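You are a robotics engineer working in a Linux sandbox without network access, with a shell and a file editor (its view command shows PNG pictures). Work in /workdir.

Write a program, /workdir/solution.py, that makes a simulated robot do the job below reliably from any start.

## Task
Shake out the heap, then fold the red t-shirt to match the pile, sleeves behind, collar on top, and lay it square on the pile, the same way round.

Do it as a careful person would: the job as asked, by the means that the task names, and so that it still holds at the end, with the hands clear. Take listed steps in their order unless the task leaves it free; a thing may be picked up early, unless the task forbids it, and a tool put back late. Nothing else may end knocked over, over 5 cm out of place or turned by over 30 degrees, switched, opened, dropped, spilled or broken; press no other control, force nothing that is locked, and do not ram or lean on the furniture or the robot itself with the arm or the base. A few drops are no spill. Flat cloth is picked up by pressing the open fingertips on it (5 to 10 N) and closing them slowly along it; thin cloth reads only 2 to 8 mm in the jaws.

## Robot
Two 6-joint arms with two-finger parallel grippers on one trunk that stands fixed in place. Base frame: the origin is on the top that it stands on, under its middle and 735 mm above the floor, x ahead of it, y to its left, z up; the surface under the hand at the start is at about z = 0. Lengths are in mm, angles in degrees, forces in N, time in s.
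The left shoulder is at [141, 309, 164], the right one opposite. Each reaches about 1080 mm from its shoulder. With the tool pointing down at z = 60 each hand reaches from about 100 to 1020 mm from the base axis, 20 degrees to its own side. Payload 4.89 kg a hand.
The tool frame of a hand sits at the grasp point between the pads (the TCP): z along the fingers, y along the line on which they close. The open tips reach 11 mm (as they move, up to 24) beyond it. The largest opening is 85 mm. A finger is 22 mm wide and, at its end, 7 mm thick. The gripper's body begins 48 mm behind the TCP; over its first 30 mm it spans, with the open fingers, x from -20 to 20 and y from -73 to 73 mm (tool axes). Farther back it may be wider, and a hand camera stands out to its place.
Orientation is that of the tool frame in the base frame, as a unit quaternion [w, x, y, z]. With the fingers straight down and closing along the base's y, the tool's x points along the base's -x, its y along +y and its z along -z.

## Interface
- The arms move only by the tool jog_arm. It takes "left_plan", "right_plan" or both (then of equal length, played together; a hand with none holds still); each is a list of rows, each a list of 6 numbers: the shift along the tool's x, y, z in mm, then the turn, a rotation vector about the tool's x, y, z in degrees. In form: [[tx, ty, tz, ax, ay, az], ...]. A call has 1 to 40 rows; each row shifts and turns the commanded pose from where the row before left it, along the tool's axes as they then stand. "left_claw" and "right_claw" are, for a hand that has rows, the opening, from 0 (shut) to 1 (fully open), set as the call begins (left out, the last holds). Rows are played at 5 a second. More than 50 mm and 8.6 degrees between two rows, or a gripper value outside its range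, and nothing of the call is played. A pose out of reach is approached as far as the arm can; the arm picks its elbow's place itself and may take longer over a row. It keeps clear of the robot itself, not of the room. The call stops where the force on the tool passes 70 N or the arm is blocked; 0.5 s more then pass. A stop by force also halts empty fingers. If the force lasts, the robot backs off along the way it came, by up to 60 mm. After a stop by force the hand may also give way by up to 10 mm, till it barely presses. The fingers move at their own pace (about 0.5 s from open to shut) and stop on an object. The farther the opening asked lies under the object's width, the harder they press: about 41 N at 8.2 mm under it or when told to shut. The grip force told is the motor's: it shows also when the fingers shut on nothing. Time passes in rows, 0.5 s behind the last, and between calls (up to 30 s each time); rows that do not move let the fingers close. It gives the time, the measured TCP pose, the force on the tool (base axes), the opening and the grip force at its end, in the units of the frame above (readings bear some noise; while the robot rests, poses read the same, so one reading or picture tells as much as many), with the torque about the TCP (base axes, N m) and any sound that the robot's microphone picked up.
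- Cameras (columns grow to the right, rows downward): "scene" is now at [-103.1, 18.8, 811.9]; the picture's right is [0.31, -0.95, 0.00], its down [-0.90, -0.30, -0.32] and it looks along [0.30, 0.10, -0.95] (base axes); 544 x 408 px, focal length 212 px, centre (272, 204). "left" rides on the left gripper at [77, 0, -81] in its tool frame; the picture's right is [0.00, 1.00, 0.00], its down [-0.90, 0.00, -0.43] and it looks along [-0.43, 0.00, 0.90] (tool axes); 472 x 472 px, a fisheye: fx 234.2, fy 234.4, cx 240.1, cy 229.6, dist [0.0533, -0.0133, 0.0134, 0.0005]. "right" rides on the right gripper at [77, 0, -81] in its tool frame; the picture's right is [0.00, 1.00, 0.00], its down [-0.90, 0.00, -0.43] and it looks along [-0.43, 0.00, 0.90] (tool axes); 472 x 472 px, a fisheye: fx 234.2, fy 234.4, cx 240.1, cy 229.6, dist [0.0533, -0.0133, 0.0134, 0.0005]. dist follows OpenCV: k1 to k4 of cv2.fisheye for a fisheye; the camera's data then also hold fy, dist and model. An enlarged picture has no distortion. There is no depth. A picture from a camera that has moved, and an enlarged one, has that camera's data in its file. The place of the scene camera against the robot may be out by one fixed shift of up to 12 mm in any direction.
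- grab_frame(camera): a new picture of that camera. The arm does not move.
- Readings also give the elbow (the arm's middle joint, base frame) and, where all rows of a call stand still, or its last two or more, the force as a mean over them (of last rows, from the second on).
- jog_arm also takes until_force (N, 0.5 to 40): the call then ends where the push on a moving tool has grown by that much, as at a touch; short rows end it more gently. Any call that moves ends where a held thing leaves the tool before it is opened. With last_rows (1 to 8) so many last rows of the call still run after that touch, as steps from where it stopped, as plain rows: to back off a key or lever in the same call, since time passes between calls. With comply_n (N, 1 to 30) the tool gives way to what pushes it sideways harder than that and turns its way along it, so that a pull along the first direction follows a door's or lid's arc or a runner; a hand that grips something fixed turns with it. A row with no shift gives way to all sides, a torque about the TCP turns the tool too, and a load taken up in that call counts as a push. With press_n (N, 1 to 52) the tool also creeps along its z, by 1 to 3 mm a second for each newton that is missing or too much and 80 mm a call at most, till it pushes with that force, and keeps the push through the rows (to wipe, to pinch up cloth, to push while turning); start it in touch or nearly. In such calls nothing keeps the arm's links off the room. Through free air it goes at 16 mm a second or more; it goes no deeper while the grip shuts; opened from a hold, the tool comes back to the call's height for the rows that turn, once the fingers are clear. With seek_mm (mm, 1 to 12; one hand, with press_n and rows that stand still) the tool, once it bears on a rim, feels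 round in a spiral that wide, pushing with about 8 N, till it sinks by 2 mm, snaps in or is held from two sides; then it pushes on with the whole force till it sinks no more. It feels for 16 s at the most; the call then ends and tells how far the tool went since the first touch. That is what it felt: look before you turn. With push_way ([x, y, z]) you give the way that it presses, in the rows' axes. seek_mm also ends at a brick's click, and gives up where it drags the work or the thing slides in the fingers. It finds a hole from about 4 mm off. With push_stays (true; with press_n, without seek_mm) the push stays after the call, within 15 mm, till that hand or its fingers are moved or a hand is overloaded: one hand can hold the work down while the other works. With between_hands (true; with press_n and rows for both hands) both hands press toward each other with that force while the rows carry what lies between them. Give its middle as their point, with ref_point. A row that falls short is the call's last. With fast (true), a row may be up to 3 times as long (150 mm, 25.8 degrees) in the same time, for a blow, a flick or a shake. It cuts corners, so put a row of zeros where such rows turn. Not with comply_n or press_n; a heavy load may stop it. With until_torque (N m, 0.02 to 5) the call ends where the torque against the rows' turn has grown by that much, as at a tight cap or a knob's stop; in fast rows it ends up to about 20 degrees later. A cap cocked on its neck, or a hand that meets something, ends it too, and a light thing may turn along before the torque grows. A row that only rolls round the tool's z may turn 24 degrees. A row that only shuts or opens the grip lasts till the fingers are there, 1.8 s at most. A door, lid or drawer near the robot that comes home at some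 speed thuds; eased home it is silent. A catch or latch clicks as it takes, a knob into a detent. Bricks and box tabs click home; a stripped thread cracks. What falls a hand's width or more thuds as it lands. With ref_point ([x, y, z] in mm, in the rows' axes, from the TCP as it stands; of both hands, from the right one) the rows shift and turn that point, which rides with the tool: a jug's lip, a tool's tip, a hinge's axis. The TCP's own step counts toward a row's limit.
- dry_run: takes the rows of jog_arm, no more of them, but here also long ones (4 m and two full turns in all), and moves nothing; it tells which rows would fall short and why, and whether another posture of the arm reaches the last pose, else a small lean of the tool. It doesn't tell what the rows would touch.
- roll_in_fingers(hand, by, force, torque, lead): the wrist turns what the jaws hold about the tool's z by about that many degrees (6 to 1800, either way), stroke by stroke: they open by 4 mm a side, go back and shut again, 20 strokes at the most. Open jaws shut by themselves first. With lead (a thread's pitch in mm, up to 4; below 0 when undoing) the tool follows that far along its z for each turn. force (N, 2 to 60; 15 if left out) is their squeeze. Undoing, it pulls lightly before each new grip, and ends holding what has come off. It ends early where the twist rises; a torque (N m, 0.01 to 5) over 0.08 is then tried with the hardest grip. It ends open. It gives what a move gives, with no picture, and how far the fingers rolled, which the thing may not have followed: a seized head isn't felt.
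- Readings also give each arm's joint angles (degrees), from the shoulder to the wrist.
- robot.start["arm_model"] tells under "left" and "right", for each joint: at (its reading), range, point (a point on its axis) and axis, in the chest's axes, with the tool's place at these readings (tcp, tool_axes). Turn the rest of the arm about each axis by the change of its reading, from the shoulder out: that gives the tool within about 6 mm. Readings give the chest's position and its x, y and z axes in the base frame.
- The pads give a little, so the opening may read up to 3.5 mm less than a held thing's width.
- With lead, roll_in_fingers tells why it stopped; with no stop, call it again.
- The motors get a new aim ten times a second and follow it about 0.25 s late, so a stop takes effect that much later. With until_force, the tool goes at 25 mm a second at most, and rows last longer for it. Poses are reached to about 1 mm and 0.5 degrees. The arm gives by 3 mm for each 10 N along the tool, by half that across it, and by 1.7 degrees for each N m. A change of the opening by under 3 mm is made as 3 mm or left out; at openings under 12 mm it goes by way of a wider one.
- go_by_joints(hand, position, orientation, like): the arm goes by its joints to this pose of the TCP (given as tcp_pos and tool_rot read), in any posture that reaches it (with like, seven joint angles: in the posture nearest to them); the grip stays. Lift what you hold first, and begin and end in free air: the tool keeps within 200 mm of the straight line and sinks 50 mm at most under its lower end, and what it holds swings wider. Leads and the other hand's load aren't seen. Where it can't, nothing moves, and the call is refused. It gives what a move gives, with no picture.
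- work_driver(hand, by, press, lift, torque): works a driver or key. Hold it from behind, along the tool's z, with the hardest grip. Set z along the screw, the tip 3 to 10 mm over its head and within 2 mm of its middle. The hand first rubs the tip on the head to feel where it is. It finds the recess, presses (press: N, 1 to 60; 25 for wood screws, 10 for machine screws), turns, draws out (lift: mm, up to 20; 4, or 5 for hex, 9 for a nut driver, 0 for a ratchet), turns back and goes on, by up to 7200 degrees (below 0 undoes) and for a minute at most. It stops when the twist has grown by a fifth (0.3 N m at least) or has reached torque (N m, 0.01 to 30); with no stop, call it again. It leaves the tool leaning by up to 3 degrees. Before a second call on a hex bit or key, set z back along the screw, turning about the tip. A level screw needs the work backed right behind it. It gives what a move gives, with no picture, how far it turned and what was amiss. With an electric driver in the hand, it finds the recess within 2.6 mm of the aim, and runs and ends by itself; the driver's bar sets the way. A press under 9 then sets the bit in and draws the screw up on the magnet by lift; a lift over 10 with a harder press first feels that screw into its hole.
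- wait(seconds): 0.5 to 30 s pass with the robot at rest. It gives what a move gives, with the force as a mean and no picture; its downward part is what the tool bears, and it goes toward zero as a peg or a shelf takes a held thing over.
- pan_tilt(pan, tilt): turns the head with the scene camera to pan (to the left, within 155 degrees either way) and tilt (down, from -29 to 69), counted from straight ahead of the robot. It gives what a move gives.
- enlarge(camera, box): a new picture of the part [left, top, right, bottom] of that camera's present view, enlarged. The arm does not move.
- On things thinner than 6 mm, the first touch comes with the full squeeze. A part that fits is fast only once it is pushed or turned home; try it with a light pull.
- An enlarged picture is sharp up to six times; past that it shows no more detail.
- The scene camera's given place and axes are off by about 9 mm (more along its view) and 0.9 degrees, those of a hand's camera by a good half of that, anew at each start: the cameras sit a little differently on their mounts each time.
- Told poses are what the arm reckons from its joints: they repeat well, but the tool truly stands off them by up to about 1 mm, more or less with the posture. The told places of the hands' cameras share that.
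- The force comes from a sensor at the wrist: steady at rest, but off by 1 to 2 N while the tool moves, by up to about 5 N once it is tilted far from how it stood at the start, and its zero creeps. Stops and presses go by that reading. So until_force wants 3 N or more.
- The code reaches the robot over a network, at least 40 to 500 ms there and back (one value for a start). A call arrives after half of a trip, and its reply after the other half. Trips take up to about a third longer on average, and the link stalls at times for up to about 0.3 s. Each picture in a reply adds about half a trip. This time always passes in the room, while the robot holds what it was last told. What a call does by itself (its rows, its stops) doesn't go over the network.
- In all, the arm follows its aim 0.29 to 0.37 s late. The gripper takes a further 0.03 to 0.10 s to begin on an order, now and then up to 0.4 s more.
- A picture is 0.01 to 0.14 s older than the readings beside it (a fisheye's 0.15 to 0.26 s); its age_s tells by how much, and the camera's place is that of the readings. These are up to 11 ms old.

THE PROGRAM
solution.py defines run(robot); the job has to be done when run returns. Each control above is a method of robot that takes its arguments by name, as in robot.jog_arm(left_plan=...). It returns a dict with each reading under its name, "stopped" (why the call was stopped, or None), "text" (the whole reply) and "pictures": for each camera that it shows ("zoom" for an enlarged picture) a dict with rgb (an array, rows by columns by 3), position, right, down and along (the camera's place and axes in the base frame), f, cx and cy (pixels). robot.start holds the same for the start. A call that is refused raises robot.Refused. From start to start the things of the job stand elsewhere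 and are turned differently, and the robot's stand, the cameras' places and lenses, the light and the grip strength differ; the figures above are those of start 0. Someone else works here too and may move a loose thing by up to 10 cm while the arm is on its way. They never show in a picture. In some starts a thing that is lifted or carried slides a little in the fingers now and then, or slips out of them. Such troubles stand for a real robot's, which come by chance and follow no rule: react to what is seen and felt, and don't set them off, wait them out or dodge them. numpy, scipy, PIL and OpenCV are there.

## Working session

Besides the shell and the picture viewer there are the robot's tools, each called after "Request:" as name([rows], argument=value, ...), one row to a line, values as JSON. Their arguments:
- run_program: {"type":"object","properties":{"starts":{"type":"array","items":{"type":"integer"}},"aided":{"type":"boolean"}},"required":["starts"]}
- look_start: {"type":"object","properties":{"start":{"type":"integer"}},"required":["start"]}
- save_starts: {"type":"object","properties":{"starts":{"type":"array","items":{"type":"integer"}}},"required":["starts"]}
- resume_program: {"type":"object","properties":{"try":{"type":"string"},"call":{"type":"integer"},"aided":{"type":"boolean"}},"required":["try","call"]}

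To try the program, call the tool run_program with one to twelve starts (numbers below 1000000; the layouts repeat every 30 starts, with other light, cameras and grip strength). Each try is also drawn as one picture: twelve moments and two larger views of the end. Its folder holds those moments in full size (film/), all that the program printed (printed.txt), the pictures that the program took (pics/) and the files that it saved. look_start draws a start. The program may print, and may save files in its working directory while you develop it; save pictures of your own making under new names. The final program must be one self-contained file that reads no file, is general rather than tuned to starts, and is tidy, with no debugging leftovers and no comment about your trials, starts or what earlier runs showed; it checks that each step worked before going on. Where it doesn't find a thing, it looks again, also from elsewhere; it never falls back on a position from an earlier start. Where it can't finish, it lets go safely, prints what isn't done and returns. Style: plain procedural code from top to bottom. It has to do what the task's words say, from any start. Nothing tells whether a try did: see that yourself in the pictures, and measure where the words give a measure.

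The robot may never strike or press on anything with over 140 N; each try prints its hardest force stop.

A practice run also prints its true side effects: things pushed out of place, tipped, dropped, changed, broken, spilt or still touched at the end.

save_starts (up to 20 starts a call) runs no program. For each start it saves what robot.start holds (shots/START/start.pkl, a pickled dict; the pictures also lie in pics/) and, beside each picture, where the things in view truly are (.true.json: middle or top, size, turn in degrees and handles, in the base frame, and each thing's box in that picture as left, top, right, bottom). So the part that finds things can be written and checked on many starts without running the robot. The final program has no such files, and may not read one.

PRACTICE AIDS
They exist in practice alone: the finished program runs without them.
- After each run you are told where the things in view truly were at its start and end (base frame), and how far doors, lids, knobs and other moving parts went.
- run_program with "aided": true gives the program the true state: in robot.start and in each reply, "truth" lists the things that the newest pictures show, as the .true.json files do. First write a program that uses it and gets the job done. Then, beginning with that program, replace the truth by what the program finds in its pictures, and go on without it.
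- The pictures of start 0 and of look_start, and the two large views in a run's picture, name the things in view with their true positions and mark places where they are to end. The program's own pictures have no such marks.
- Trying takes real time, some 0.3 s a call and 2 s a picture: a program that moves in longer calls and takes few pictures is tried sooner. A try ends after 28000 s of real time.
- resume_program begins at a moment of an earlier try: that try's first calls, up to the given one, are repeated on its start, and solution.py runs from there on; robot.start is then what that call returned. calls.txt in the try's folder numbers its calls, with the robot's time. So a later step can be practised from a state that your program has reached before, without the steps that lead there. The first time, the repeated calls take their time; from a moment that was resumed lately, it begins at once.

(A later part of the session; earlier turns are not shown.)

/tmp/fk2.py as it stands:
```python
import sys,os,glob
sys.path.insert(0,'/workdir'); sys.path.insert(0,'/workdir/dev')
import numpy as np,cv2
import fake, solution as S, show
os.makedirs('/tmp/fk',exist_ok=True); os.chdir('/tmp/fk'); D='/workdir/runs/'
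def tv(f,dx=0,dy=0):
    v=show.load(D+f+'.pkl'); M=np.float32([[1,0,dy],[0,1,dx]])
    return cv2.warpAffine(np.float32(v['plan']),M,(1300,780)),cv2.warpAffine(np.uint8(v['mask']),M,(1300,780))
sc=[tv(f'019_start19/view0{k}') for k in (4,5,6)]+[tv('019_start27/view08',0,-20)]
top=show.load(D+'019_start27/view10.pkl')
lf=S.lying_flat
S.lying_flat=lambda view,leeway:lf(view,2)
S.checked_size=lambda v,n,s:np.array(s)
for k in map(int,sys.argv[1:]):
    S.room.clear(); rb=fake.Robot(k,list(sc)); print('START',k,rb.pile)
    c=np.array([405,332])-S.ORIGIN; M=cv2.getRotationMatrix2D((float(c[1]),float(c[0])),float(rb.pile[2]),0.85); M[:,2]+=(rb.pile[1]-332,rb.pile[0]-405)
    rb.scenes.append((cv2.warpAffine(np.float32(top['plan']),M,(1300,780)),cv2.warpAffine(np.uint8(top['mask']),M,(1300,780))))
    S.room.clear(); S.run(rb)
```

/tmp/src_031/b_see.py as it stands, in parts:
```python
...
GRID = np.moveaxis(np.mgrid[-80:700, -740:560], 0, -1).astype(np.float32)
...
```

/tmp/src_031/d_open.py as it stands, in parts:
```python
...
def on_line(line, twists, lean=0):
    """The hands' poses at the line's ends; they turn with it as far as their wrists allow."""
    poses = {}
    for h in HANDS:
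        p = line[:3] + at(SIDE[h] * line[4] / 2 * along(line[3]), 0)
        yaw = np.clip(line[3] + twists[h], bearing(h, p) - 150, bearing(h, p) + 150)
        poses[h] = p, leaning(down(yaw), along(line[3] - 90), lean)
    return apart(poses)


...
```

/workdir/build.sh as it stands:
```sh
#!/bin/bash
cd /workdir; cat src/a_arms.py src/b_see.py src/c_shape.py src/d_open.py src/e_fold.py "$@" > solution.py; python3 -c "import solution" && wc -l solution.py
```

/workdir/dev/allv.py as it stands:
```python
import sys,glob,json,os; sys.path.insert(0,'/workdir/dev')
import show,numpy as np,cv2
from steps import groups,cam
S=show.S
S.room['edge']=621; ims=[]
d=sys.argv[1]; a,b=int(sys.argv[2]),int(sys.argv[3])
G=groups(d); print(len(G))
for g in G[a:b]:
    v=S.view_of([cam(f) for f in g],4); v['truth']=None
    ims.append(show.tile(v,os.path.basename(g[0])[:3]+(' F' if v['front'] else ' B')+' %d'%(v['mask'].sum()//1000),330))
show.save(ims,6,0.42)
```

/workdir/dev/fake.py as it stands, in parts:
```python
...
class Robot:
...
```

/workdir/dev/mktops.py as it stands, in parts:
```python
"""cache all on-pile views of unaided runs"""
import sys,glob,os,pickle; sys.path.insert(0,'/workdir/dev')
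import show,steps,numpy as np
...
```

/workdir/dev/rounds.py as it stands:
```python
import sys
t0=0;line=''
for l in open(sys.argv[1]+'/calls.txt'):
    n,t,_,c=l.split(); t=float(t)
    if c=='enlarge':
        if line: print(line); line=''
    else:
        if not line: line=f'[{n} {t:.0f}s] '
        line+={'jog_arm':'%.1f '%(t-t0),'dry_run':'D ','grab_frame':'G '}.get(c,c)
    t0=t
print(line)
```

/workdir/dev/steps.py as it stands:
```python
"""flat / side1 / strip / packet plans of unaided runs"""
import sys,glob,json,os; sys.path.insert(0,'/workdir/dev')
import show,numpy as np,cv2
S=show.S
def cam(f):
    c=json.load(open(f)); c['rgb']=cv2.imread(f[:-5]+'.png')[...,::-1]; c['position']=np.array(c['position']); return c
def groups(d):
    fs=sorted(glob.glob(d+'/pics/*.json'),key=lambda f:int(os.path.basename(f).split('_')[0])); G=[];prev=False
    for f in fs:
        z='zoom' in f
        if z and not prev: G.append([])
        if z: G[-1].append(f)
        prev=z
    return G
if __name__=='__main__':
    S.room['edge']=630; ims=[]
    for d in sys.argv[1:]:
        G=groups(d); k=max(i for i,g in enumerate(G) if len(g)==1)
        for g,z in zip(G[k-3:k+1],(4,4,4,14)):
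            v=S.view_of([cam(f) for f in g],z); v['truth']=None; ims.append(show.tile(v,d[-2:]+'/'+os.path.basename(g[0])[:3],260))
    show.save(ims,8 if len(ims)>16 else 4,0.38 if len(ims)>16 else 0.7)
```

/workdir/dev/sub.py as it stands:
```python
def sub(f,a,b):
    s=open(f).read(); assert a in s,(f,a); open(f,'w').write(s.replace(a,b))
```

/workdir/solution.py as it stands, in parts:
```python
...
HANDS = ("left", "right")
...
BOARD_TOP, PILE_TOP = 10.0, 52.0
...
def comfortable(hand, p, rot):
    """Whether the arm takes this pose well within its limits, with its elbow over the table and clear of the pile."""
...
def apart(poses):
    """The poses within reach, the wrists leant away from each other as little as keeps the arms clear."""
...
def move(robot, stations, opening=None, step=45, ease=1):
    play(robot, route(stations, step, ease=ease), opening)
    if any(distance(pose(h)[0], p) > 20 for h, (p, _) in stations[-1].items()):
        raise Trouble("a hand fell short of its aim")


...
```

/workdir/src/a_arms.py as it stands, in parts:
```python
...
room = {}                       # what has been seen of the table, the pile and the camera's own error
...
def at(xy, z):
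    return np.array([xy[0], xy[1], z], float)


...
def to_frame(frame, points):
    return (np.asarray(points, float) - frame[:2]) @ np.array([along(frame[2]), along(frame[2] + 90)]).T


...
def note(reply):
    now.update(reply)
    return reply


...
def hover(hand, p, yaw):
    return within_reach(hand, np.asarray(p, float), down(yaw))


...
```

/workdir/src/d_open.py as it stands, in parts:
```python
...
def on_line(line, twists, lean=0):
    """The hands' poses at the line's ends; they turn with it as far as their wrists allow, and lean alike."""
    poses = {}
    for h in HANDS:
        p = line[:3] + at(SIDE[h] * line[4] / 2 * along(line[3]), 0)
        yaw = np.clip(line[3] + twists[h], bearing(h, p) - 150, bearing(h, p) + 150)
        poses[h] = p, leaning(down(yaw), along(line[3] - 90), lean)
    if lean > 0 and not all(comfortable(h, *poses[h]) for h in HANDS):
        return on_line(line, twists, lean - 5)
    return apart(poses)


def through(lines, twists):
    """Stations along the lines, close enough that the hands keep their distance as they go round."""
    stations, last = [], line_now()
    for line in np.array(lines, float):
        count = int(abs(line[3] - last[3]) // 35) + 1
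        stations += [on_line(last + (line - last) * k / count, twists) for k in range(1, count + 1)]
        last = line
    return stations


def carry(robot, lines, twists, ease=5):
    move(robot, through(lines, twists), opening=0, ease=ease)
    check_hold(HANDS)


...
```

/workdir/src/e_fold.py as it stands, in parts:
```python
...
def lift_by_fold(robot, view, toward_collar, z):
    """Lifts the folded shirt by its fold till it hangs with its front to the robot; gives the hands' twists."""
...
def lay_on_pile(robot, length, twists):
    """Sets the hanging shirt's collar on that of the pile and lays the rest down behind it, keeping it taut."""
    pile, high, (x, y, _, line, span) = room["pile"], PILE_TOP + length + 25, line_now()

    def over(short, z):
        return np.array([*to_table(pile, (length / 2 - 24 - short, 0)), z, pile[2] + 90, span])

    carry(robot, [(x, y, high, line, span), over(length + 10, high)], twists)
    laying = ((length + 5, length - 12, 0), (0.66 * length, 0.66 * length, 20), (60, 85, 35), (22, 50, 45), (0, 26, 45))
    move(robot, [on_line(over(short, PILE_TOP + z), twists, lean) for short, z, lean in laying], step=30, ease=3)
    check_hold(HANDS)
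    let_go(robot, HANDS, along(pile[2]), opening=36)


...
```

```bash
cd /workdir; cat > /tmp/ch.py <<'E'
import sys; sys.path.insert(0,'/workdir/dev')
from sub import sub
f='src/d_open.py'
sub(f,'''as far as their wrists allow, and lean alike."""''','''as far as their wrists allow."""''')
sub(f,'''    if lean > 0 and not all(comfortable(h, *poses[h]) for h in HANDS):
        return on_line(line, twists, lean - 5)
    return apart(poses)
''','''    return poses
''')
sub(f,'stations += [on_line(last + (line - last) * k / count, twists) for k in range(1, count + 1)]','stations += [apart(on_line(last + (line - last) * k / count, twists)) for k in range(1, count + 1)]')
f='src/e_fold.py'
sub(f,'''    """Sets the hanging shirt's collar on that of the pile and lays the rest down behind it, keeping it taut."""
''','''    """Sets the hanging shirt's collar on that of the pile and lays the rest down behind it, keeping it taut.

    Both hands lean along the cloth alike, as far as they reach; the less they lean, the more of it bends round them.
    """
''')
sub(f,'''    carry(robot, [(x, y, high, line, span), over(length + 10, high)], twists)
    laying = ((length + 5, length - 12, 0), (0.66 * length, 0.66 * length, 20), (60, 85, 35), (22, 50, 45), (0, 26, 45))
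    move(robot, [on_line(over(short, PILE_TOP + z), twists, lean) for short, z, lean in laying], step=30, ease=3)
''','''    ends = {lean: on_line(over(0, PILE_TOP + 26), twists, lean) for lean in range(0, 46, 3)}
    lean = max((lean for lean, poses in ends.items() if all(comfortable(h, *poses[h]) for h in HANDS)), default=0)
    bend = (45 - lean) / 6
    laying = ((length + 5, length - 12, 0), (0.66 * length, 0.66 * length, min(lean, 20)), (60 + bend, 85, min(lean, 35)),
              (22 + bend, 50, lean), (bend, 26, lean))
    carry(robot, [(x, y, high, line, span), over(length + 10, high)], twists)
    move(robot, [apart(on_line(over(short, PILE_TOP + z), twists, by)) for short, z, by in laying], step=30, ease=3)
''')
E
python3 /tmp/ch.py; grep -n on_line src/*.py; ./build.sh; python3 /tmp/fk5.py | awk '{printf "%s | ", $0} END {print ""}'; python3 /tmp/fk2.py 21 7 2>&1 | tail -20; awk 'length>130' solution.py; python3 -m pyflakes solution.py 2>/dev/null
```

```text
src/d_open.py:16:def on_line(line, twists, lean=0):
src/d_open.py:31:        stations += [apart(on_line(last + (line - last) * k / count, twists)) for k in range(1, count + 1)]
src/e_fold.py:79:    ends = {lean: on_line(over(0, PILE_TOP + 26), twists, lean) for lean in range(0, 46, 3)}
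src/e_fold.py:85:    move(robot, [apart(on_line(over(short, PILE_TOP + z), twists, by)) for short, z, by in laying], step=30, ease=3)
src/z_exp.py:44:    move(robot, [on_line(over(u, PILE_TOP + z), twists, lean) for u, z, lean in LAYING], step=30, ease=3)
src/z_lay.py:15:    move(robot, [on_line(over(short, PILE_TOP + z), twists, lean) for short, z, lean in laying], step=STEP, ease=3)
1065 solution.py
0 [419. 274.  -9.] [' 45  45', ' 45  45'] | 1 [348. 295.   7.] [' 33  33', ' 33  33'] | 2 [408. 309.   5.] [' 21  21', ' 21  21'] | 3 [396. 247.   5.] [' 36  36', ' 36  36'] | 4 [384. 213.  -9.] [' 45  45', ' 45  45'] | 5 [423. 260.   6.] [' 27  27', ' 27  27'] | 6 [353. 308.  10.] [' 27  27', ' 27  27'] | 7 [419. 290.  21.] [' 12  12', ' 12  12'] | 8 [439. 182.   9.] [' 36  36', ' 36  36'] | 9 [460. 284.   0.] [' 21  21', ' 21  21'] | 10 [373. 273.   5.] [' 36  36', ' 36  36'] | 11 [402. 284.   6.] [' 27  27', ' 27  27'] | 12 [367. 298.  16.] [' 21  21', ' 21  21'] | 13 [394. 254.   2.] [' 39  39', ' 39  39'] | 14 [407. 306.  -3.] [' 33  33', ' 33  33'] | 15 [401. 282.  10.] [' 24  24', ' 24  24'] | 16 [396. 249.  17.] [' 24  24', ' 24  24'] | 17 [366. 290. -15.] [' 45  45', ' 45  45'] | 18 [445. 220.  -6.] [' 45  45', ' 45  45'] |    !! left scene 0 [360. 477. 300.] [ 306.  416. -114.  -38.] | 19 [419. 190.  22.] [' 27  27', ' 27  27'] | 20 [374. 281. -12.] [' 45  45', ' 45  45'] | 21 [408. 267.  30.] [' 12  12', ' 12  12'] | 22 [360. 288. -11.] [' 45  45', ' 45  45'] | 23 [401. 221. -11.] [' 45  45', ' 45  45'] | 24 [405. 206.  -6.] [' 45  45', ' 45  45'] | 25 [441. 277.   5.] [' 21  21', ' 21  21'] | 26 [389. 238.   4.] [' 42  42', ' 42  42'] | 27 [398. 321.   1.] [' 24  24', ' 24  24'] | 28 [377. 200.   6.] [' 45  45', ' 45  45'] | 29 [388. 274.   3.] [' 36  36', ' 36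  36'] | 
START 21 [408. 267.  30.]
this attempt failed: the arms would be in each other's way
this attempt failed: the shirt would not come to lie flat
this attempt failed: the shirt would not come to lie flat
this attempt failed: the shirt would not come to lie flat
this attempt failed: the shirt would not come to lie flat
this attempt failed: the shirt would not come to lie flat
not done: the shirt does not lie folded on the pile
START 7 [419. 290.  21.]
this attempt failed: the shirt does not lie neatly on the pile
this attempt failed: the shirt would not come to lie flat
this attempt failed: the shirt would not come to lie flat
this attempt failed: the shirt would not come to lie flat
this attempt failed: the shirt would not come to lie flat
this attempt failed: the shirt would not come to lie flat
not done: the shirt does not lie folded on the pile
```

```bash
cd /workdir; cat > /tmp/fk2t.py <<'E'
import sys,traceback
src=open('/tmp/fk2.py').read().replace("for k in map","S.ATTEMPTS=1\n_pd=S.put_down\ndef pd(r):\n    traceback.print_exc(limit=-5); _pd(r)\nS.put_down=pd\nfor k in map")
exec(src)
E
python3 /tmp/fk2t.py 21 2>&1 | tail -20
```

```text
Traceback (most recent call last):
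  File "/workdir/solution.py", line 1033, in stack
    lay_on_pile(robot, length, lift_by_fold(robot, view, toward_collar, z))
    ~~~~~~~~~~~^^^^^^^^^^^^^^^^^^^^^^^^^^^^^^^^^^^^^^^^^^^^^^^^^^^^^^^^^^^^
  File "/workdir/solution.py", line 986, in lay_on_pile
    carry(robot, [(x, y, high, line, span), over(length + 10, high)], twists)
    ~~~~~^^^^^^^^^^^^^^^^^^^^^^^^^^^^^^^^^^^^^^^^^^^^^^^^^^^^^^^^^^^^^^^^^^^^
  File "/workdir/solution.py", line 727, in carry
    move(robot, through(lines, twists), opening=0, ease=ease)
                ~~~~~~~^^^^^^^^^^^^^^^
  File "/workdir/solution.py", line 721, in through
    stations += [apart(on_line(last + (line - last) * k / count, twists)) for k in range(1, count + 1)]
                 ~~~~~^^^^^^^^^^^^^^^^^^^^^^^^^^^^^^^^^^^^^^^^^^^^^^^^^^^
  File "/workdir/solution.py", line 176, in apart
    raise Trouble("the arms would be in each other's way")
solution.Trouble: the arms would be in each other's way
START 21 [408. 267.  30.]
this attempt failed: the arms would be in each other's way
not done: the shirt does not lie folded on the pile
```

```bash
cd /workdir; cat > /tmp/fk6.py <<'E'
import sys,os
sys.path.insert(0,'/workdir'); sys.path.insert(0,'/workdir/dev'); os.chdir('/tmp/fk')
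import numpy as np, fake, solution as S
def packet(c,a,w):
    fr=np.r_[c,a]; m=np.all(np.abs(S.to_frame(fr,S.GRID))<(109,w/2),-1); e=m&~S.ndimage.binary_erosion(m)
    return {'outline':S.GRID[e]}
for k in (21,7,19,12,16,17,27,0):
  res=[]
  for w in (176,168,160,152,144):
    rb=fake.Robot(k,[]); S.room.clear(); S.note(rb.start)
    S.room.update({'edge':622,'pile':rb.pile,'board':np.all(np.abs(S.to_frame(rb.board,S.GRID))<(140,125),-1)})
    st='first'
    try:
        S.move(rb,[{"left": S.hover("left",(540,260,350),-10),"right":S.hover("right",(477,-190,375),0)}],40)
        a=0; S.lay_on_pile(rb,218,S.lift_by_fold(rb,packet((490,-130),a,w),a,4)); st='relay'
        S.move(rb,[{"left": S.hover("left",(500,580,330),-10),"right":S.hover("right",S.at(rb.pile[:2]+(77,0),375),0)}],40)
        S.lay_on_pile(rb,218,S.lift_by_fold(rb,packet(rb.pile[:2],rb.pile[2],w),rb.pile[2]+180,56)); res.append((w,'ok'))
    except S.Trouble as t: res.append((w,st,str(t)[:20]))
  print(k,rb.pile,res)
E
python3 /tmp/fk6.py
```

```text
21 [408. 267.  30.] [(176, 'ok'), (168, 'ok'), (160, 'ok'), (152, 'ok'), (144, 'first', 'the arms would be in')]
7 [419. 290.  21.] [(176, 'ok'), (168, 'ok'), (160, 'ok'), (152, 'ok'), (144, 'ok')]
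   !! left scene 0 [360. 477. 300.] [ 306.  416. -114.  -38.]
   !! left scene 0 [360. 477. 300.] [ 306.  416. -114.  -38.]
   !! left scene 0 [360. 477. 300.] [ 306.  416. -114.  -38.]
   !! left scene 0 [360. 477. 300.] [ 306.  416. -114.  -38.]
   !! left scene 0 [360. 477. 300.] [ 306.  416. -114.  -38.]
19 [419. 190.  22.] [(176, 'ok'), (168, 'ok'), (160, 'ok'), (152, 'ok'), (144, 'ok')]
12 [367. 298.  16.] [(176, 'ok'), (168, 'ok'), (160, 'ok'), (152, 'first', 'the left hand cannot'), (144, 'first', 'the left hand cannot')]
16 [396. 249.  17.] [(176, 'ok'), (168, 'ok'), (160, 'ok'), (152, 'ok'), (144, 'ok')]
17 [366. 290. -15.] [(176, 'ok'), (168, 'ok'), (160, 'ok'), (152, 'ok'), (144, 'ok')]
27 [398. 321.   1.] [(176, 'ok'), (168, 'ok'), (160, 'ok'), (152, 'ok'), (144, 'ok')]
0 [419. 274.  -9.] [(176, 'ok'), (168, 'ok'), (160, 'ok'), (152, 'ok'), (144, 'ok')]
```

```bash
cd /workdir; ./build.sh; rm -f log.txt; cp solution.py /tmp/solution_032.py; rm -rf /tmp/src_032; cp -r src /tmp/src_032
```

```text
1065 solution.py
```

Request:
run_program(starts=[90,91,92,93,94,95,97,102,106,109,111,116])

```text
start 90: the program ran to its end; ended at 226 s after 120 calls; force stops 0; side effects: none; picture: runs/032_start90/film.png
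truly, at the start (base frame, mm): red t-shirt middle [117.0, 111.0, 32.0], its own corners (two of the hem, then the upper outer ends) [[196.0, 115.0, 1.0], [124.0, 106.0, 1.0], [68.0, 209.0, 1.0], [172.0, 34.0, 1.0]], the middle of its top edge [33.0, 133.0, 5.0], 21% lying open; folded cream t-shirt middle [419.0, 274.0, 41.0], turned 81.0 degrees; folded blue t-shirt middle [422.0, 287.0, 20.0], turned 78.0 degrees; linen board middle [421.0, 278.0, 5.0], turned 79.0 degrees
truly, at the end (base frame, mm): red t-shirt middle [435.0, 270.0, 66.0], its own corners (two of the hem, then the upper outer ends) [[342.0, 217.0, 56.0], [380.0, 306.0, 65.0], [389.0, 260.0, 66.0], [376.0, 281.0, 61.0]], the middle of its top edge [320.0, 283.0, 53.0], 27% lying open; folded cream t-shirt middle [419.0, 274.0, 41.0], turned 81.0 degrees; folded blue t-shirt middle [422.0, 287.0, 20.0], turned 78.0 degrees; linen board middle [421.0, 278.0, 5.0], turned 79.0 degrees

start 91: the program ran to its end; ended at 368 s after 160 calls; force stops 0; side effects: none; picture: runs/032_start91/film.png
truly, at the start (base frame, mm): red t-shirt middle [123.0, 129.0, 32.0], its own corners (two of the hem, then the upper outer ends) [[44.0, 125.0, 1.0], [116.0, 134.0, 1.0], [172.0, 31.0, 1.0], [68.0, 206.0, 1.0]], the middle of its top edge [207.0, 107.0, 5.0], 21% lying open; folded cream t-shirt middle [348.0, 295.0, 41.0], turned 97.0 degrees; folded blue t-shirt middle [346.0, 299.0, 20.0], turned 95.0 degrees; linen board middle [349.0, 300.0, 5.0], turned 96.0 degrees
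truly, at the end (base frame, mm): red t-shirt middle [359.0, 297.0, 68.0], its own corners (two of the hem, then the upper outer ends) [[274.0, 259.0, 56.0], [258.0, 328.0, 58.0], [324.0, 256.0, 80.0], [338.0, 230.0, 64.0]], the middle of its top edge [244.0, 296.0, 53.0], 25% lying open; folded cream t-shirt middle [348.0, 295.0, 41.0], turned 97.0 degrees; folded blue t-shirt middle [346.0, 299.0, 20.0], turned 95.0 degrees; linen board middle [349.0, 300.0, 5.0], turned 96.0 degrees

start 92: the program ran to its end; ended at 254 s after 141 calls; force stops 0; side effects: none; picture: runs/032_start92/film.png
truly, at the start (base frame, mm): red t-shirt middle [117.0, 111.0, 32.0], its own corners (two of the hem, then the upper outer ends) [[196.0, 115.0, 1.0], [124.0, 106.0, 1.0], [68.0, 209.0, 1.0], [172.0, 34.0, 1.0]], the middle of its top edge [33.0, 133.0, 5.0], 21% lying open; folded cream t-shirt middle [408.0, 309.0, 41.0], turned 95.0 degrees; folded blue t-shirt middle [406.0, 314.0, 20.0], turned 93.0 degrees; linen board middle [409.0, 314.0, 5.0], turned 94.0 degrees
truly, at the end (base frame, mm): red t-shirt middle [427.0, 310.0, 66.0], its own corners (two of the hem, then the upper outer ends) [[354.0, 272.0, 57.0], [344.0, 351.0, 60.0], [385.0, 251.0, 75.0], [396.0, 329.0, 56.0]], the middle of its top edge [308.0, 297.0, 53.0], 27% lying open; folded cream t-shirt middle [408.0, 309.0, 41.0], turned 95.0 degrees; folded blue t-shirt middle [406.0, 314.0, 20.0], turned 93.0 degrees; linen board middle [409.0, 314.0, 5.0], turned 94.0 degrees

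start 93: the program ran to its end; ended at 249 s after 131 calls; force stops 0; side effects: none; picture: runs/032_start93/film.png
truly, at the start (base frame, mm): red t-shirt middle [123.0, 129.0, 32.0], its own corners (two of the hem, then the upper outer ends) [[44.0, 125.0, 1.0], [116.0, 134.0, 1.0], [172.0, 31.0, 1.0], [68.0, 206.0, 1.0]], the middle of its top edge [207.0, 107.0, 5.0], 21% lying open; folded cream t-shirt middle [396.0, 247.0, 41.0], turned 95.0 degrees; folded blue t-shirt middle [394.0, 253.0, 20.0], turned 92.0 degrees; linen board middle [397.0, 252.0, 5.0], turned 94.0 degrees
truly, at the end (base frame, mm): red t-shirt middle [408.0, 247.0, 68.0], its own corners (two of the hem, then the upper outer ends) [[329.0, 197.0, 61.0], [337.0, 289.0, 53.0], [399.0, 230.0, 85.0], [363.0, 226.0, 81.0]], the middle of its top edge [288.0, 236.0, 53.0], 28% lying open; folded cream t-shirt middle [396.0, 247.0, 41.0], turned 95.0 degrees; folded blue t-shirt middle [394.0, 253.0, 20.0], turned 92.0 degrees; linen board middle [397.0, 252.0, 5.0], turned 94.0 degrees

start 94: the program ran to its end; ended at 482 s after 247 calls; force stops 0; side effects: none; picture: runs/032_start94/film.png
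truly, at the start (base frame, mm): red t-shirt middle [123.0, 129.0, 32.0], its own corners (two of the hem, then the upper outer ends) [[44.0, 125.0, 1.0], [116.0, 134.0, 1.0], [172.0, 31.0, 1.0], [68.0, 206.0, 1.0]], the middle of its top edge [207.0, 107.0, 5.0], 21% lying open; folded cream t-shirt middle [384.0, 213.0, 41.0], turned 81.0 degrees; folded blue t-shirt middle [387.0, 226.0, 20.0], turned 78.0 degrees; linen board middle [386.0, 217.0, 5.0], turned 79.0 degrees
truly, at the end (base frame, mm): red t-shirt middle [398.0, 218.0, 66.0], its own corners (two of the hem, then the upper outer ends) [[292.0, 176.0, 60.0], [336.0, 261.0, 68.0], [352.0, 222.0, 70.0], [385.0, 282.0, 61.0]], the middle of its top edge [283.0, 238.0, 53.0], 28% lying open; folded cream t-shirt middle [384.0, 213.0, 41.0], turned 81.0 degrees; folded blue t-shirt middle [387.0, 226.0, 20.0], turned 78.0 degrees; linen board middle [386.0, 217.0, 5.0], turned 79.0 degrees
this attempt failed: a hand fell short of its aim

start 95: the program ran to its end; ended at 261 s after 136 calls; force stops 0; side effects: none; picture: runs/032_start95/film.png
truly, at the start (base frame, mm): red t-shirt middle [123.0, 129.0, 32.0], its own corners (two of the hem, then the upper outer ends) [[44.0, 125.0, 1.0], [116.0, 134.0, 1.0], [172.0, 31.0, 1.0], [68.0, 206.0, 1.0]], the middle of its top edge [207.0, 107.0, 5.0], 21% lying open; folded cream t-shirt middle [423.0, 260.0, 41.0], turned 96.0 degrees; folded blue t-shirt middle [420.0, 265.0, 20.0], turned 93.0 degrees; linen board middle [423.0, 265.0, 5.0], turned 94.0 degrees
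truly, at the end (base frame, mm): red t-shirt middle [436.0, 266.0, 69.0], its own corners (two of the hem, then the upper outer ends) [[363.0, 213.0, 53.0], [394.0, 307.0, 72.0], [371.0, 253.0, 68.0], [381.0, 266.0, 57.0]], the middle of its top edge [308.0, 254.0, 52.0], 30% lying open; folded cream t-shirt middle [423.0, 260.0, 41.0], turned 96.0 degrees; folded blue t-shirt middle [420.0, 265.0, 20.0], turned 93.0 degrees; linen board middle [423.0, 265.0, 5.0], turned 94.0 degrees

start 97: the program ran to its end; ended at 315 s after 169 calls; force stops 0; side effects: none; picture: runs/032_start97/film.png
truly, at the start (base frame, mm): red t-shirt middle [117.0, 111.0, 32.0], its own corners (two of the hem, then the upper outer ends) [[196.0, 115.0, 1.0], [124.0, 106.0, 1.0], [68.0, 209.0, 1.0], [172.0, 34.0, 1.0]], the middle of its top edge [33.0, 133.0, 5.0], 21% lying open; folded cream t-shirt middle [419.0, 290.0, 41.0], turned 111.0 degrees; folded blue t-shirt middle [416.0, 297.0, 20.0], turned 109.0 degrees; linen board middle [418.0, 295.0, 5.0], turned 110.0 degrees
truly, at the end (base frame, mm): red t-shirt middle [426.0, 299.0, 66.0], its own corners (two of the hem, then the upper outer ends) [[371.0, 232.0, 62.0], [332.0, 347.0, 61.0], [348.0, 279.0, 54.0], [410.0, 247.0, 63.0]], the middle of its top edge [324.0, 236.0, 53.0], 29% lying open; folded cream t-shirt middle [419.0, 290.0, 41.0], turned 111.0 degrees; folded blue t-shirt middle [416.0, 297.0, 20.0], turned 109.0 degrees; linen board middle [418.0, 295.0, 5.0], turned 110.0 degrees

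start 102: the program ran to its end; ended at 348 s after 156 calls; force stops 0; side effects: none; picture: runs/032_start102/film.png
truly, at the start (base frame, mm): red t-shirt middle [117.0, 111.0, 32.0], its own corners (two of the hem, then the upper outer ends) [[196.0, 115.0, 1.0], [124.0, 106.0, 1.0], [68.0, 209.0, 1.0], [172.0, 34.0, 1.0]], the middle of its top edge [33.0, 133.0, 5.0], 21% lying open; folded cream t-shirt middle [367.0, 298.0, 41.0], turned 106.0 degrees; folded blue t-shirt middle [365.0, 301.0, 20.0], turned 103.0 degrees; linen board middle [367.0, 303.0, 5.0], turned 105.0 degrees
truly, at the end (base frame, mm): red t-shirt middle [377.0, 305.0, 65.0], its own corners (two of the hem, then the upper outer ends) [[317.0, 249.0, 59.0], [275.0, 347.0, 55.0], [331.0, 283.0, 62.0], [319.0, 323.0, 59.0]], the middle of its top edge [264.0, 268.0, 53.0], 30% lying open; folded cream t-shirt middle [367.0, 298.0, 41.0], turned 106.0 degrees; folded blue t-shirt middle [365.0, 301.0, 20.0], turned 103.0 degrees; linen board middle [367.0, 303.0, 5.0], turned 105.0 degrees

start 106: the program ran to its end; ended at 251 s after 135 calls; force stops 0; side effects: none; picture: runs/032_start106/film.png
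truly, at the start (base frame, mm): red t-shirt middle [123.0, 129.0, 32.0], its own corners (two of the hem, then the upper outer ends) [[44.0, 125.0, 1.0], [116.0, 134.0, 1.0], [172.0, 31.0, 1.0], [68.0, 206.0, 1.0]], the middle of its top edge [207.0, 107.0, 5.0], 21% lying open; folded cream t-shirt middle [396.0, 249.0, 41.0], turned 107.0 degrees; folded blue t-shirt middle [394.0, 252.0, 20.0], turned 104.0 degrees; linen board middle [396.0, 254.0, 5.0], turned 105.0 degrees
truly, at the end (base frame, mm): red t-shirt middle [406.0, 255.0, 65.0], its own corners (two of the hem, then the upper outer ends) [[328.0, 201.0, 55.0], [309.0, 300.0, 65.0], [355.0, 216.0, 64.0], [364.0, 281.0, 63.0]], the middle of its top edge [290.0, 218.0, 53.0], 29% lying open; folded cream t-shirt middle [396.0, 249.0, 41.0], turned 107.0 degrees; folded blue t-shirt middle [394.0, 252.0, 20.0], turned 104.0 degrees; linen board middle [396.0, 254.0, 5.0], turned 105.0 degrees

start 109: the program ran to its end; ended at 1303 s after 581 calls; force stops 0; side effects: none; picture: runs/032_start109/film.png
truly, at the start (base frame, mm): red t-shirt middle [117.0, 111.0, 32.0], its own corners (two of the hem, then the upper outer ends) [[196.0, 115.0, 1.0], [124.0, 106.0, 1.0], [68.0, 209.0, 1.0], [172.0, 34.0, 1.0]], the middle of its top edge [33.0, 133.0, 5.0], 21% lying open; folded cream t-shirt middle [419.0, 190.0, 41.0], turned 112.0 degrees; folded blue t-shirt middle [417.0, 198.0, 20.0], turned 110.0 degrees; linen board middle [419.0, 195.0, 5.0], turned 111.0 degrees
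truly, at the end (base frame, mm): red t-shirt middle [431.0, 205.0, 65.0], its own corners (two of the hem, then the upper outer ends) [[364.0, 134.0, 55.0], [335.0, 223.0, 57.0], [385.0, 148.0, 69.0], [387.0, 262.0, 64.0]], the middle of its top edge [318.0, 162.0, 53.0], 27% lying open; folded cream t-shirt middle [420.0, 191.0, 41.0], turned 112.0 degrees; folded blue t-shirt middle [417.0, 198.0, 20.0], turned 110.0 degrees; linen board middle [419.0, 195.0, 5.0], turned 111.0 degrees
this attempt failed: the folded shirt measures [221. 159.]
this attempt failed: the right hand cannot reach [ 216. -268.   52.]
this attempt failed: the folded shirt measures [235. 217.]
this attempt failed: the left hand cannot reach [ 490. -211.   73.]

start 111: the program ran to its end; ended at 306 s after 152 calls; force stops 0; side effects: none; picture: runs/032_start111/film.png
truly, at the start (base frame, mm): red t-shirt middle [123.0, 129.0, 32.0], its own corners (two of the hem, then the upper outer ends) [[44.0, 125.0, 1.0], [116.0, 134.0, 1.0], [172.0, 31.0, 1.0], [68.0, 206.0, 1.0]], the middle of its top edge [207.0, 107.0, 5.0], 21% lying open; folded cream t-shirt middle [408.0, 267.0, 41.0], turned 120.0 degrees; folded blue t-shirt middle [406.0, 278.0, 20.0], turned 117.0 degrees; linen board middle [406.0, 272.0, 5.0], turned 118.0 degrees
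truly, at the end (base frame, mm): red t-shirt middle [428.0, 275.0, 67.0], its own corners (two of the hem, then the upper outer ends) [[391.0, 210.0, 63.0], [311.0, 280.0, 53.0], [363.0, 235.0, 61.0], [395.0, 269.0, 71.0]], the middle of its top edge [334.0, 205.0, 53.0], 29% lying open; folded cream t-shirt middle [408.0, 267.0, 41.0], turned 120.0 degrees; folded blue t-shirt middle [406.0, 278.0, 20.0], turned 117.0 degrees; linen board middle [406.0, 272.0, 5.0], turned 118.0 degrees

start 116: the program ran to its end; ended at 347 s after 175 calls; force stops 0; side effects: none; picture: runs/032_start116/film.png
truly, at the start (base frame, mm): red t-shirt middle [117.0, 111.0, 32.0], its own corners (two of the hem, then the upper outer ends) [[196.0, 115.0, 1.0], [124.0, 106.0, 1.0], [68.0, 209.0, 1.0], [172.0, 34.0, 1.0]], the middle of its top edge [33.0, 133.0, 5.0], 21% lying open; folded cream t-shirt middle [389.0, 238.0, 41.0], turned 94.0 degrees; folded blue t-shirt middle [387.0, 244.0, 20.0], turned 91.0 degrees; linen board middle [390.0, 243.0, 5.0], turned 93.0 degrees
truly, at the end (base frame, mm): red t-shirt middle [400.0, 244.0, 68.0], its own corners (two of the hem, then the upper outer ends) [[337.0, 211.0, 58.0], [326.0, 306.0, 67.0], [340.0, 235.0, 76.0], [354.0, 258.0, 64.0]], the middle of its top edge [287.0, 229.0, 53.0], 27% lying open; folded cream t-shirt middle [389.0, 238.0, 41.0], turned 94.0 degrees; folded blue t-shirt middle [387.0, 244.0, 20.0], turned 91.0 degrees; linen board middle [390.0, 243.0, 5.0], turned 93.0 degrees
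```

```bash
cd /workdir; python3 dev/ev2.py runs/032_start{90,91,92,93,94,95,97,102,106,109,111,116}
```

```text
90 off [ 7 -2 -1  0] size [233 185] turn 2 stick [1 3 3] fill 0.92 collar -2 | cream seen [220. 188.] [1. 1.] pics 42 err [2.  1.8 2.9]
91 off [  3   3   0 -10] size [231 180] turn -2 stick [1 8 4] fill 0.90 collar 3 | cream seen [221. 188.] [2. 1.] pics 52 err [ 4.8  0.5 -1.5]
92 off [ 8  2 -2  2] size [233 193] turn 1 stick [1 8 4] fill 0.89 collar -4 | cream seen [221. 188.] [1. 1.] pics 47 err [-7.6 -2.   4. ]
93 off [2 3 7 4] size [237 194] turn 2 stick [1 4 4] fill 0.91 collar -2 | cream seen [221. 187.] [2. 2.] pics 47 err [-1.1  1.1  5.2]
94 off [ 7 11  0 -6] size [235 193] turn -0 stick [3 8 4] fill 0.87 collar 0 | cream seen [221. 189.] [1. 1.] pics 79 err [-6.   0.  14.8]
95 off [11 12 11 -2] size [250 198] turn -4 stick [1 1 7] fill 0.89 collar -6 | cream seen [220. 187.] [1. 2.] pics 47 err [-6.3 -1.1  9.1]
97 off [ 1 17  5 -6] size [235 200] turn -0 stick [1 8 1] fill 0.89 collar None | cream seen [220. 186.] [1. 2.] pics 57 err [-2.2  0.   3.9]
102 off [ 5 14  5  6] size [239 209] turn -0 stick [ 2 11  5] fill 0.88 collar -6 | cream seen [221. 188.] [2. 0.] pics 52 err [-6.9  3.8  5.2]
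106 off [ 5 14  3  0] size [237 203] turn -0 stick [ 1 12  5] fill 0.87 collar -5 | cream seen [221. 188.] [2. 1.] pics 47 err [-0.3 -0.8  5.1]
109 off [ 7 13  0 -9] size [234 186] turn -3 stick [2 9 3] fill 0.90 collar -6 | cream seen [220. 189.] [4. 1.] pics 183 err [-1.3 -1.8  3.7]
111 off [17  7 -4 11] size [234 209] turn 4 stick [ 5 13  2] fill 0.86 collar None | cream seen [221. 187.] [1. 1.] pics 52 err [-1.   8.1  0.8]
116 off [ 7 10  2 -5] size [235 194] turn 2 stick [2 6 3] fill 0.89 collar -10 | cream seen [221. 188.] [1. 2.] pics 57 err [-7.1 -3.2 -3. ]
```

View /tmp/t.png

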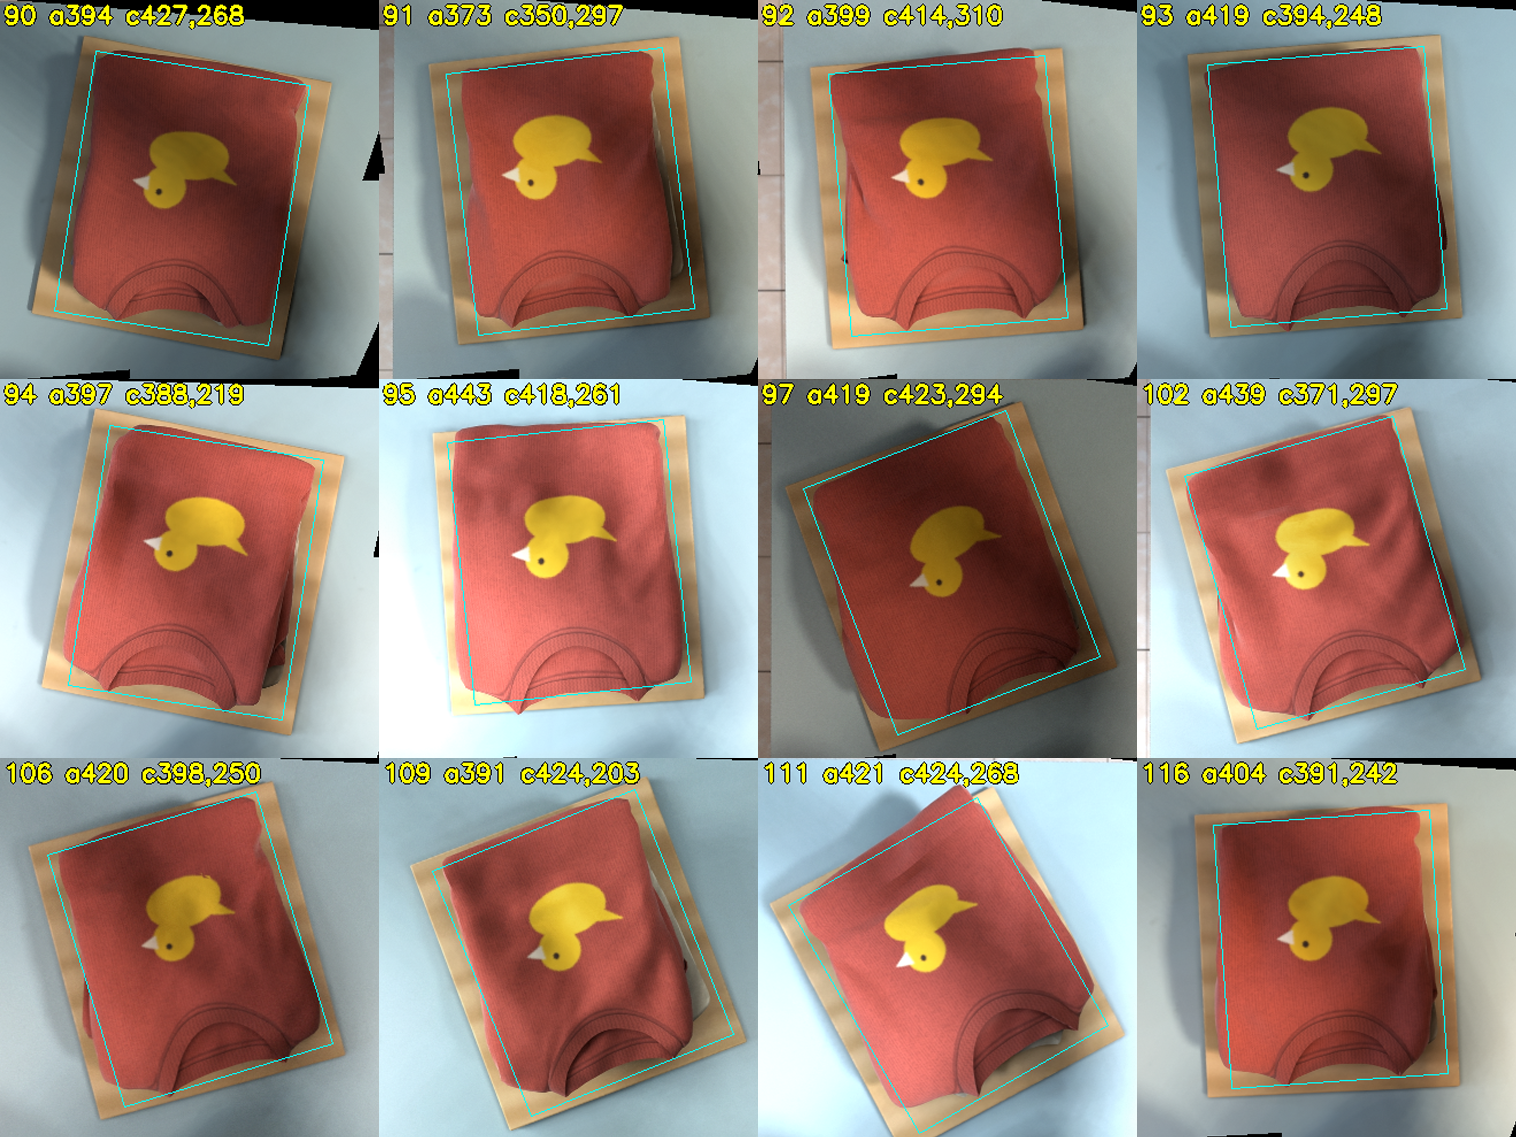

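```bash
cd /workdir; python3 dev/allv.py runs/032_start109 0 42; python3 dev/rounds.py runs/032_start109 | cut -c1-110 | cat -n | sed -n 1,44p; python3 dev/rounds.py runs/032_start94 | cat -n
```

```text
39
     1	[1 3s] 2.8 G 3.4 G 2.0 G 6.1 G 6.1 G 3.3 G 3.0 G 
     2	[19 34s] D 3.0 2.4 1.8 5.0 4.5 6.2 2.3 3.5 G 
     3	[33 67s] D 5.1 2.4 6.4 4.2 3.1 2.0 1.2 1.3 1.4 1.2 2.3 2.8 4.5 2.4 3.5 G 
     4	[54 116s] D 3.9 2.4 6.5 4.9 1.2 1.2 1.2 2.0 4.2 4.6 3.1 3.8 G 
     5	[72 159s] D 4.5 2.4 1.9 4.3 3.1 1.9 1.3 1.2 1.2 2.0 2.8 4.5 2.5 3.2 G 
     6	[92 201s] D 3.6 2.5 1.8 3.8 2.6 3.6 G 
     7	[101 221s] D D D D D D D D D D 5.2 2.5 6.5 3.0 2.3 3.4 G 
     8	[119 251s] D 4.6 2.5 1.8 3.9 2.3 5.5 G 4.2 G 
     9	[130 280s] 2.5 1.6 G 
    10	[137 286s] D 3.4 2.5 1.8 4.7 4.4 6.4 2.2 3.4 G 2.7 G 
    11	[153 323s] D 3.2 2.5 2.0 1.8 4.9 4.4 6.3 2.3 3.4 G 2.4 G 
    12	[170 361s] D 4.4 2.4 2.4 5.3 3.2 2.0 1.2 1.3 1.4 2.0 2.8 4.9 2.8 4.3 G 
    13	[190 406s] D 4.0 2.5 6.5 4.3 1.5 1.2 1.2 2.0 4.1 4.6 3.2 3.7 G 
    14	[208 450s] D 4.0 2.4 1.9 2.9 2.2 3.5 G 
    15	[217 469s] D D 5.9 2.4 6.5 3.3 4.8 G 
    16	[229 497s] D 4.4 2.5 2.0 4.3 3.1 1.8 1.3 1.4 2.0 2.9 4.5 2.4 3.3 G 
    17	[248 537s] D D D D 4.6 2.5 6.4 4.7 1.3 1.2 2.1 4.9 4.7 2.4 4.2 G 
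    18	[268 582s] D 4.5 2.4 2.3 4.2 4.0 1.8 1.2 2.1 2.8 4.5 2.4 3.5 G 
    19	[286 622s] D 3.6 2.4 1.9 2.5 1.7 3.4 G 
    20	[295 639s] D 5.0 2.6 2.1 3.6 2.2 3.1 G 
    21	[304 660s] D 4.9 2.5 6.5 3.7 2.3 4.4 G 3.6 G 
    22	[315 690s] D 4.6 2.4 2.0 2.3 2.8 3.9 4.3 2.7 4.2 G 1.7 G 
    23	[332 726s] D 5.0 2.4 1.9 2.8 2.8 4.3 2.5 4.3 G 1.5 G 
    24	[348 758s] D 5.0 2.4 6.5 3.1 2.6 4.3 2.4 4.1 G 1.5 G 
    25	[364 796s] 2.7 3.0 G 4.2 G 
    26	[373 808s] D 3.7 2.4 6.4 5.0 4.5 6.2 2.3 4.2 G 2.8 G 
    27	[389 850s] D 3.3 2.4 2.0 4.9 4.4 6.2 2.3 3.5 G 2.3 G 
    28	[405 886s] D 4.4 2.4 2.5 4.5 3.2 2.3 1.2 1.2 2.0 2.9 4.3 2.5 3.3 G 
    29	[424 927s] D D D D D 4.6 2.4 6.4 4.7 1.2 1.2 2.2 D 4.5 4.4 2.4 5.3 G 
    30	[446 973s] D 4.4 2.5 6.4 5.6 1.2 1.3 2.2 4.0 4.6 3.1 4.3 G 
    31	[463 1017s] D 3.9 2.5 1.8 3.2 3.1 3.4 G 
    32	[472 1038s] D D 7.1 2.4 6.5 3.2 6.0 G 
    33	[484 1068s] D 4.7 2.5 6.4 4.6 1.3 1.4 2.0 4.1 4.6 2.5 4.5 G 
    34	[501 1111s] D 4.4 2.4 1.9 4.2 3.2 2.6 1.3 2.0 3.0 4.5 2.2 3.4 G 
    35	[519 1150s] D 4.6 2.4 2.0 6.4 4.8 1.3 1.1 2.0 4.1 4.6 2.3 4.2 G 
    36	[537 1194s] D 4.7 2.5 1.8 4.4 2.4 4.4 G 
    37	[546 1216s] D 6.1 2.4 6.5 3.7 2.3 3.9 G 
    38	[555 1243s] D 4.6 2.4 1.9 3.9 2.4 4.2 G 4.0 G 
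    39	[566 1269s] D 5.5 2.4 2.4 2.9 4.7 4.2 2.3 4.0 G 1.5 G 
    40	
     1	[1 2s] 2.4 G 2.7 G 1.2 G 5.7 G 5.6 G 3.8 G 3.3 G 
     2	[19 27s] D 3.8 2.2 1.8 4.8 4.3 6.0 2.1 3.1 G 
     3	[33 58s] D 4.4 2.2 2.4 4.4 3.0 1.8 1.0 1.0 1.1 1.8 2.6 3.8 2.0 3.3 G 
     4	[53 94s] D 4.2 2.2 6.2 4.0 1.0 1.1 1.8 3.8 4.2 2.2 3.3 G 
     5	[70 130s] D 4.2 2.2 2.4 4.4 1.0 1.8 D 4.0 4.3 2.0 4.9 G 
     6	[87 164s] D 4.2 2.2 6.2 5.4 1.0 1.0 1.8 3.9 4.4 2.9 3.4 G 
     7	[104 202s] D 3.6 2.2 1.8 3.3 D 2.4 2.2 6.2 2.5 2.0 3.3 G 
     8	[118 232s] D D 4.7 2.2 1.6 1.4 2.2 4.0 G 
     9	[131 251s] D 4.4 2.2 1.8 4.2 2.8 1.6 1.0 1.0 1.8 2.7 4.2 2.2 2.8 G 
    10	[150 286s] D 4.2 2.2 6.2 4.2 1.0 1.0 1.8 3.8 4.5 2.1 3.2 G 
    11	[167 322s] D 4.0 2.2 1.6 4.0 3.1 1.6 1.0 1.9 2.6 4.2 2.0 3.1 G 
    12	[185 355s] D 4.4 2.2 1.6 4.6 1.0 1.0 1.1 1.8 3.8 4.4 2.4 3.3 G 
    13	[203 389s] D 3.6 2.2 6.2 3.0 2.0 3.4 G 
    14	[212 411s] D 4.8 2.2 6.2 3.5 2.0 2.8 G 
    15	[221 433s] D 4.2 2.2 1.8 3.4 2.0 4.2 G 3.2 G 
    16	[232 455s] D 4.2 2.2 2.0 2.6 4.3 4.0 2.1 3.2 G 1.2 G 
    17	
```

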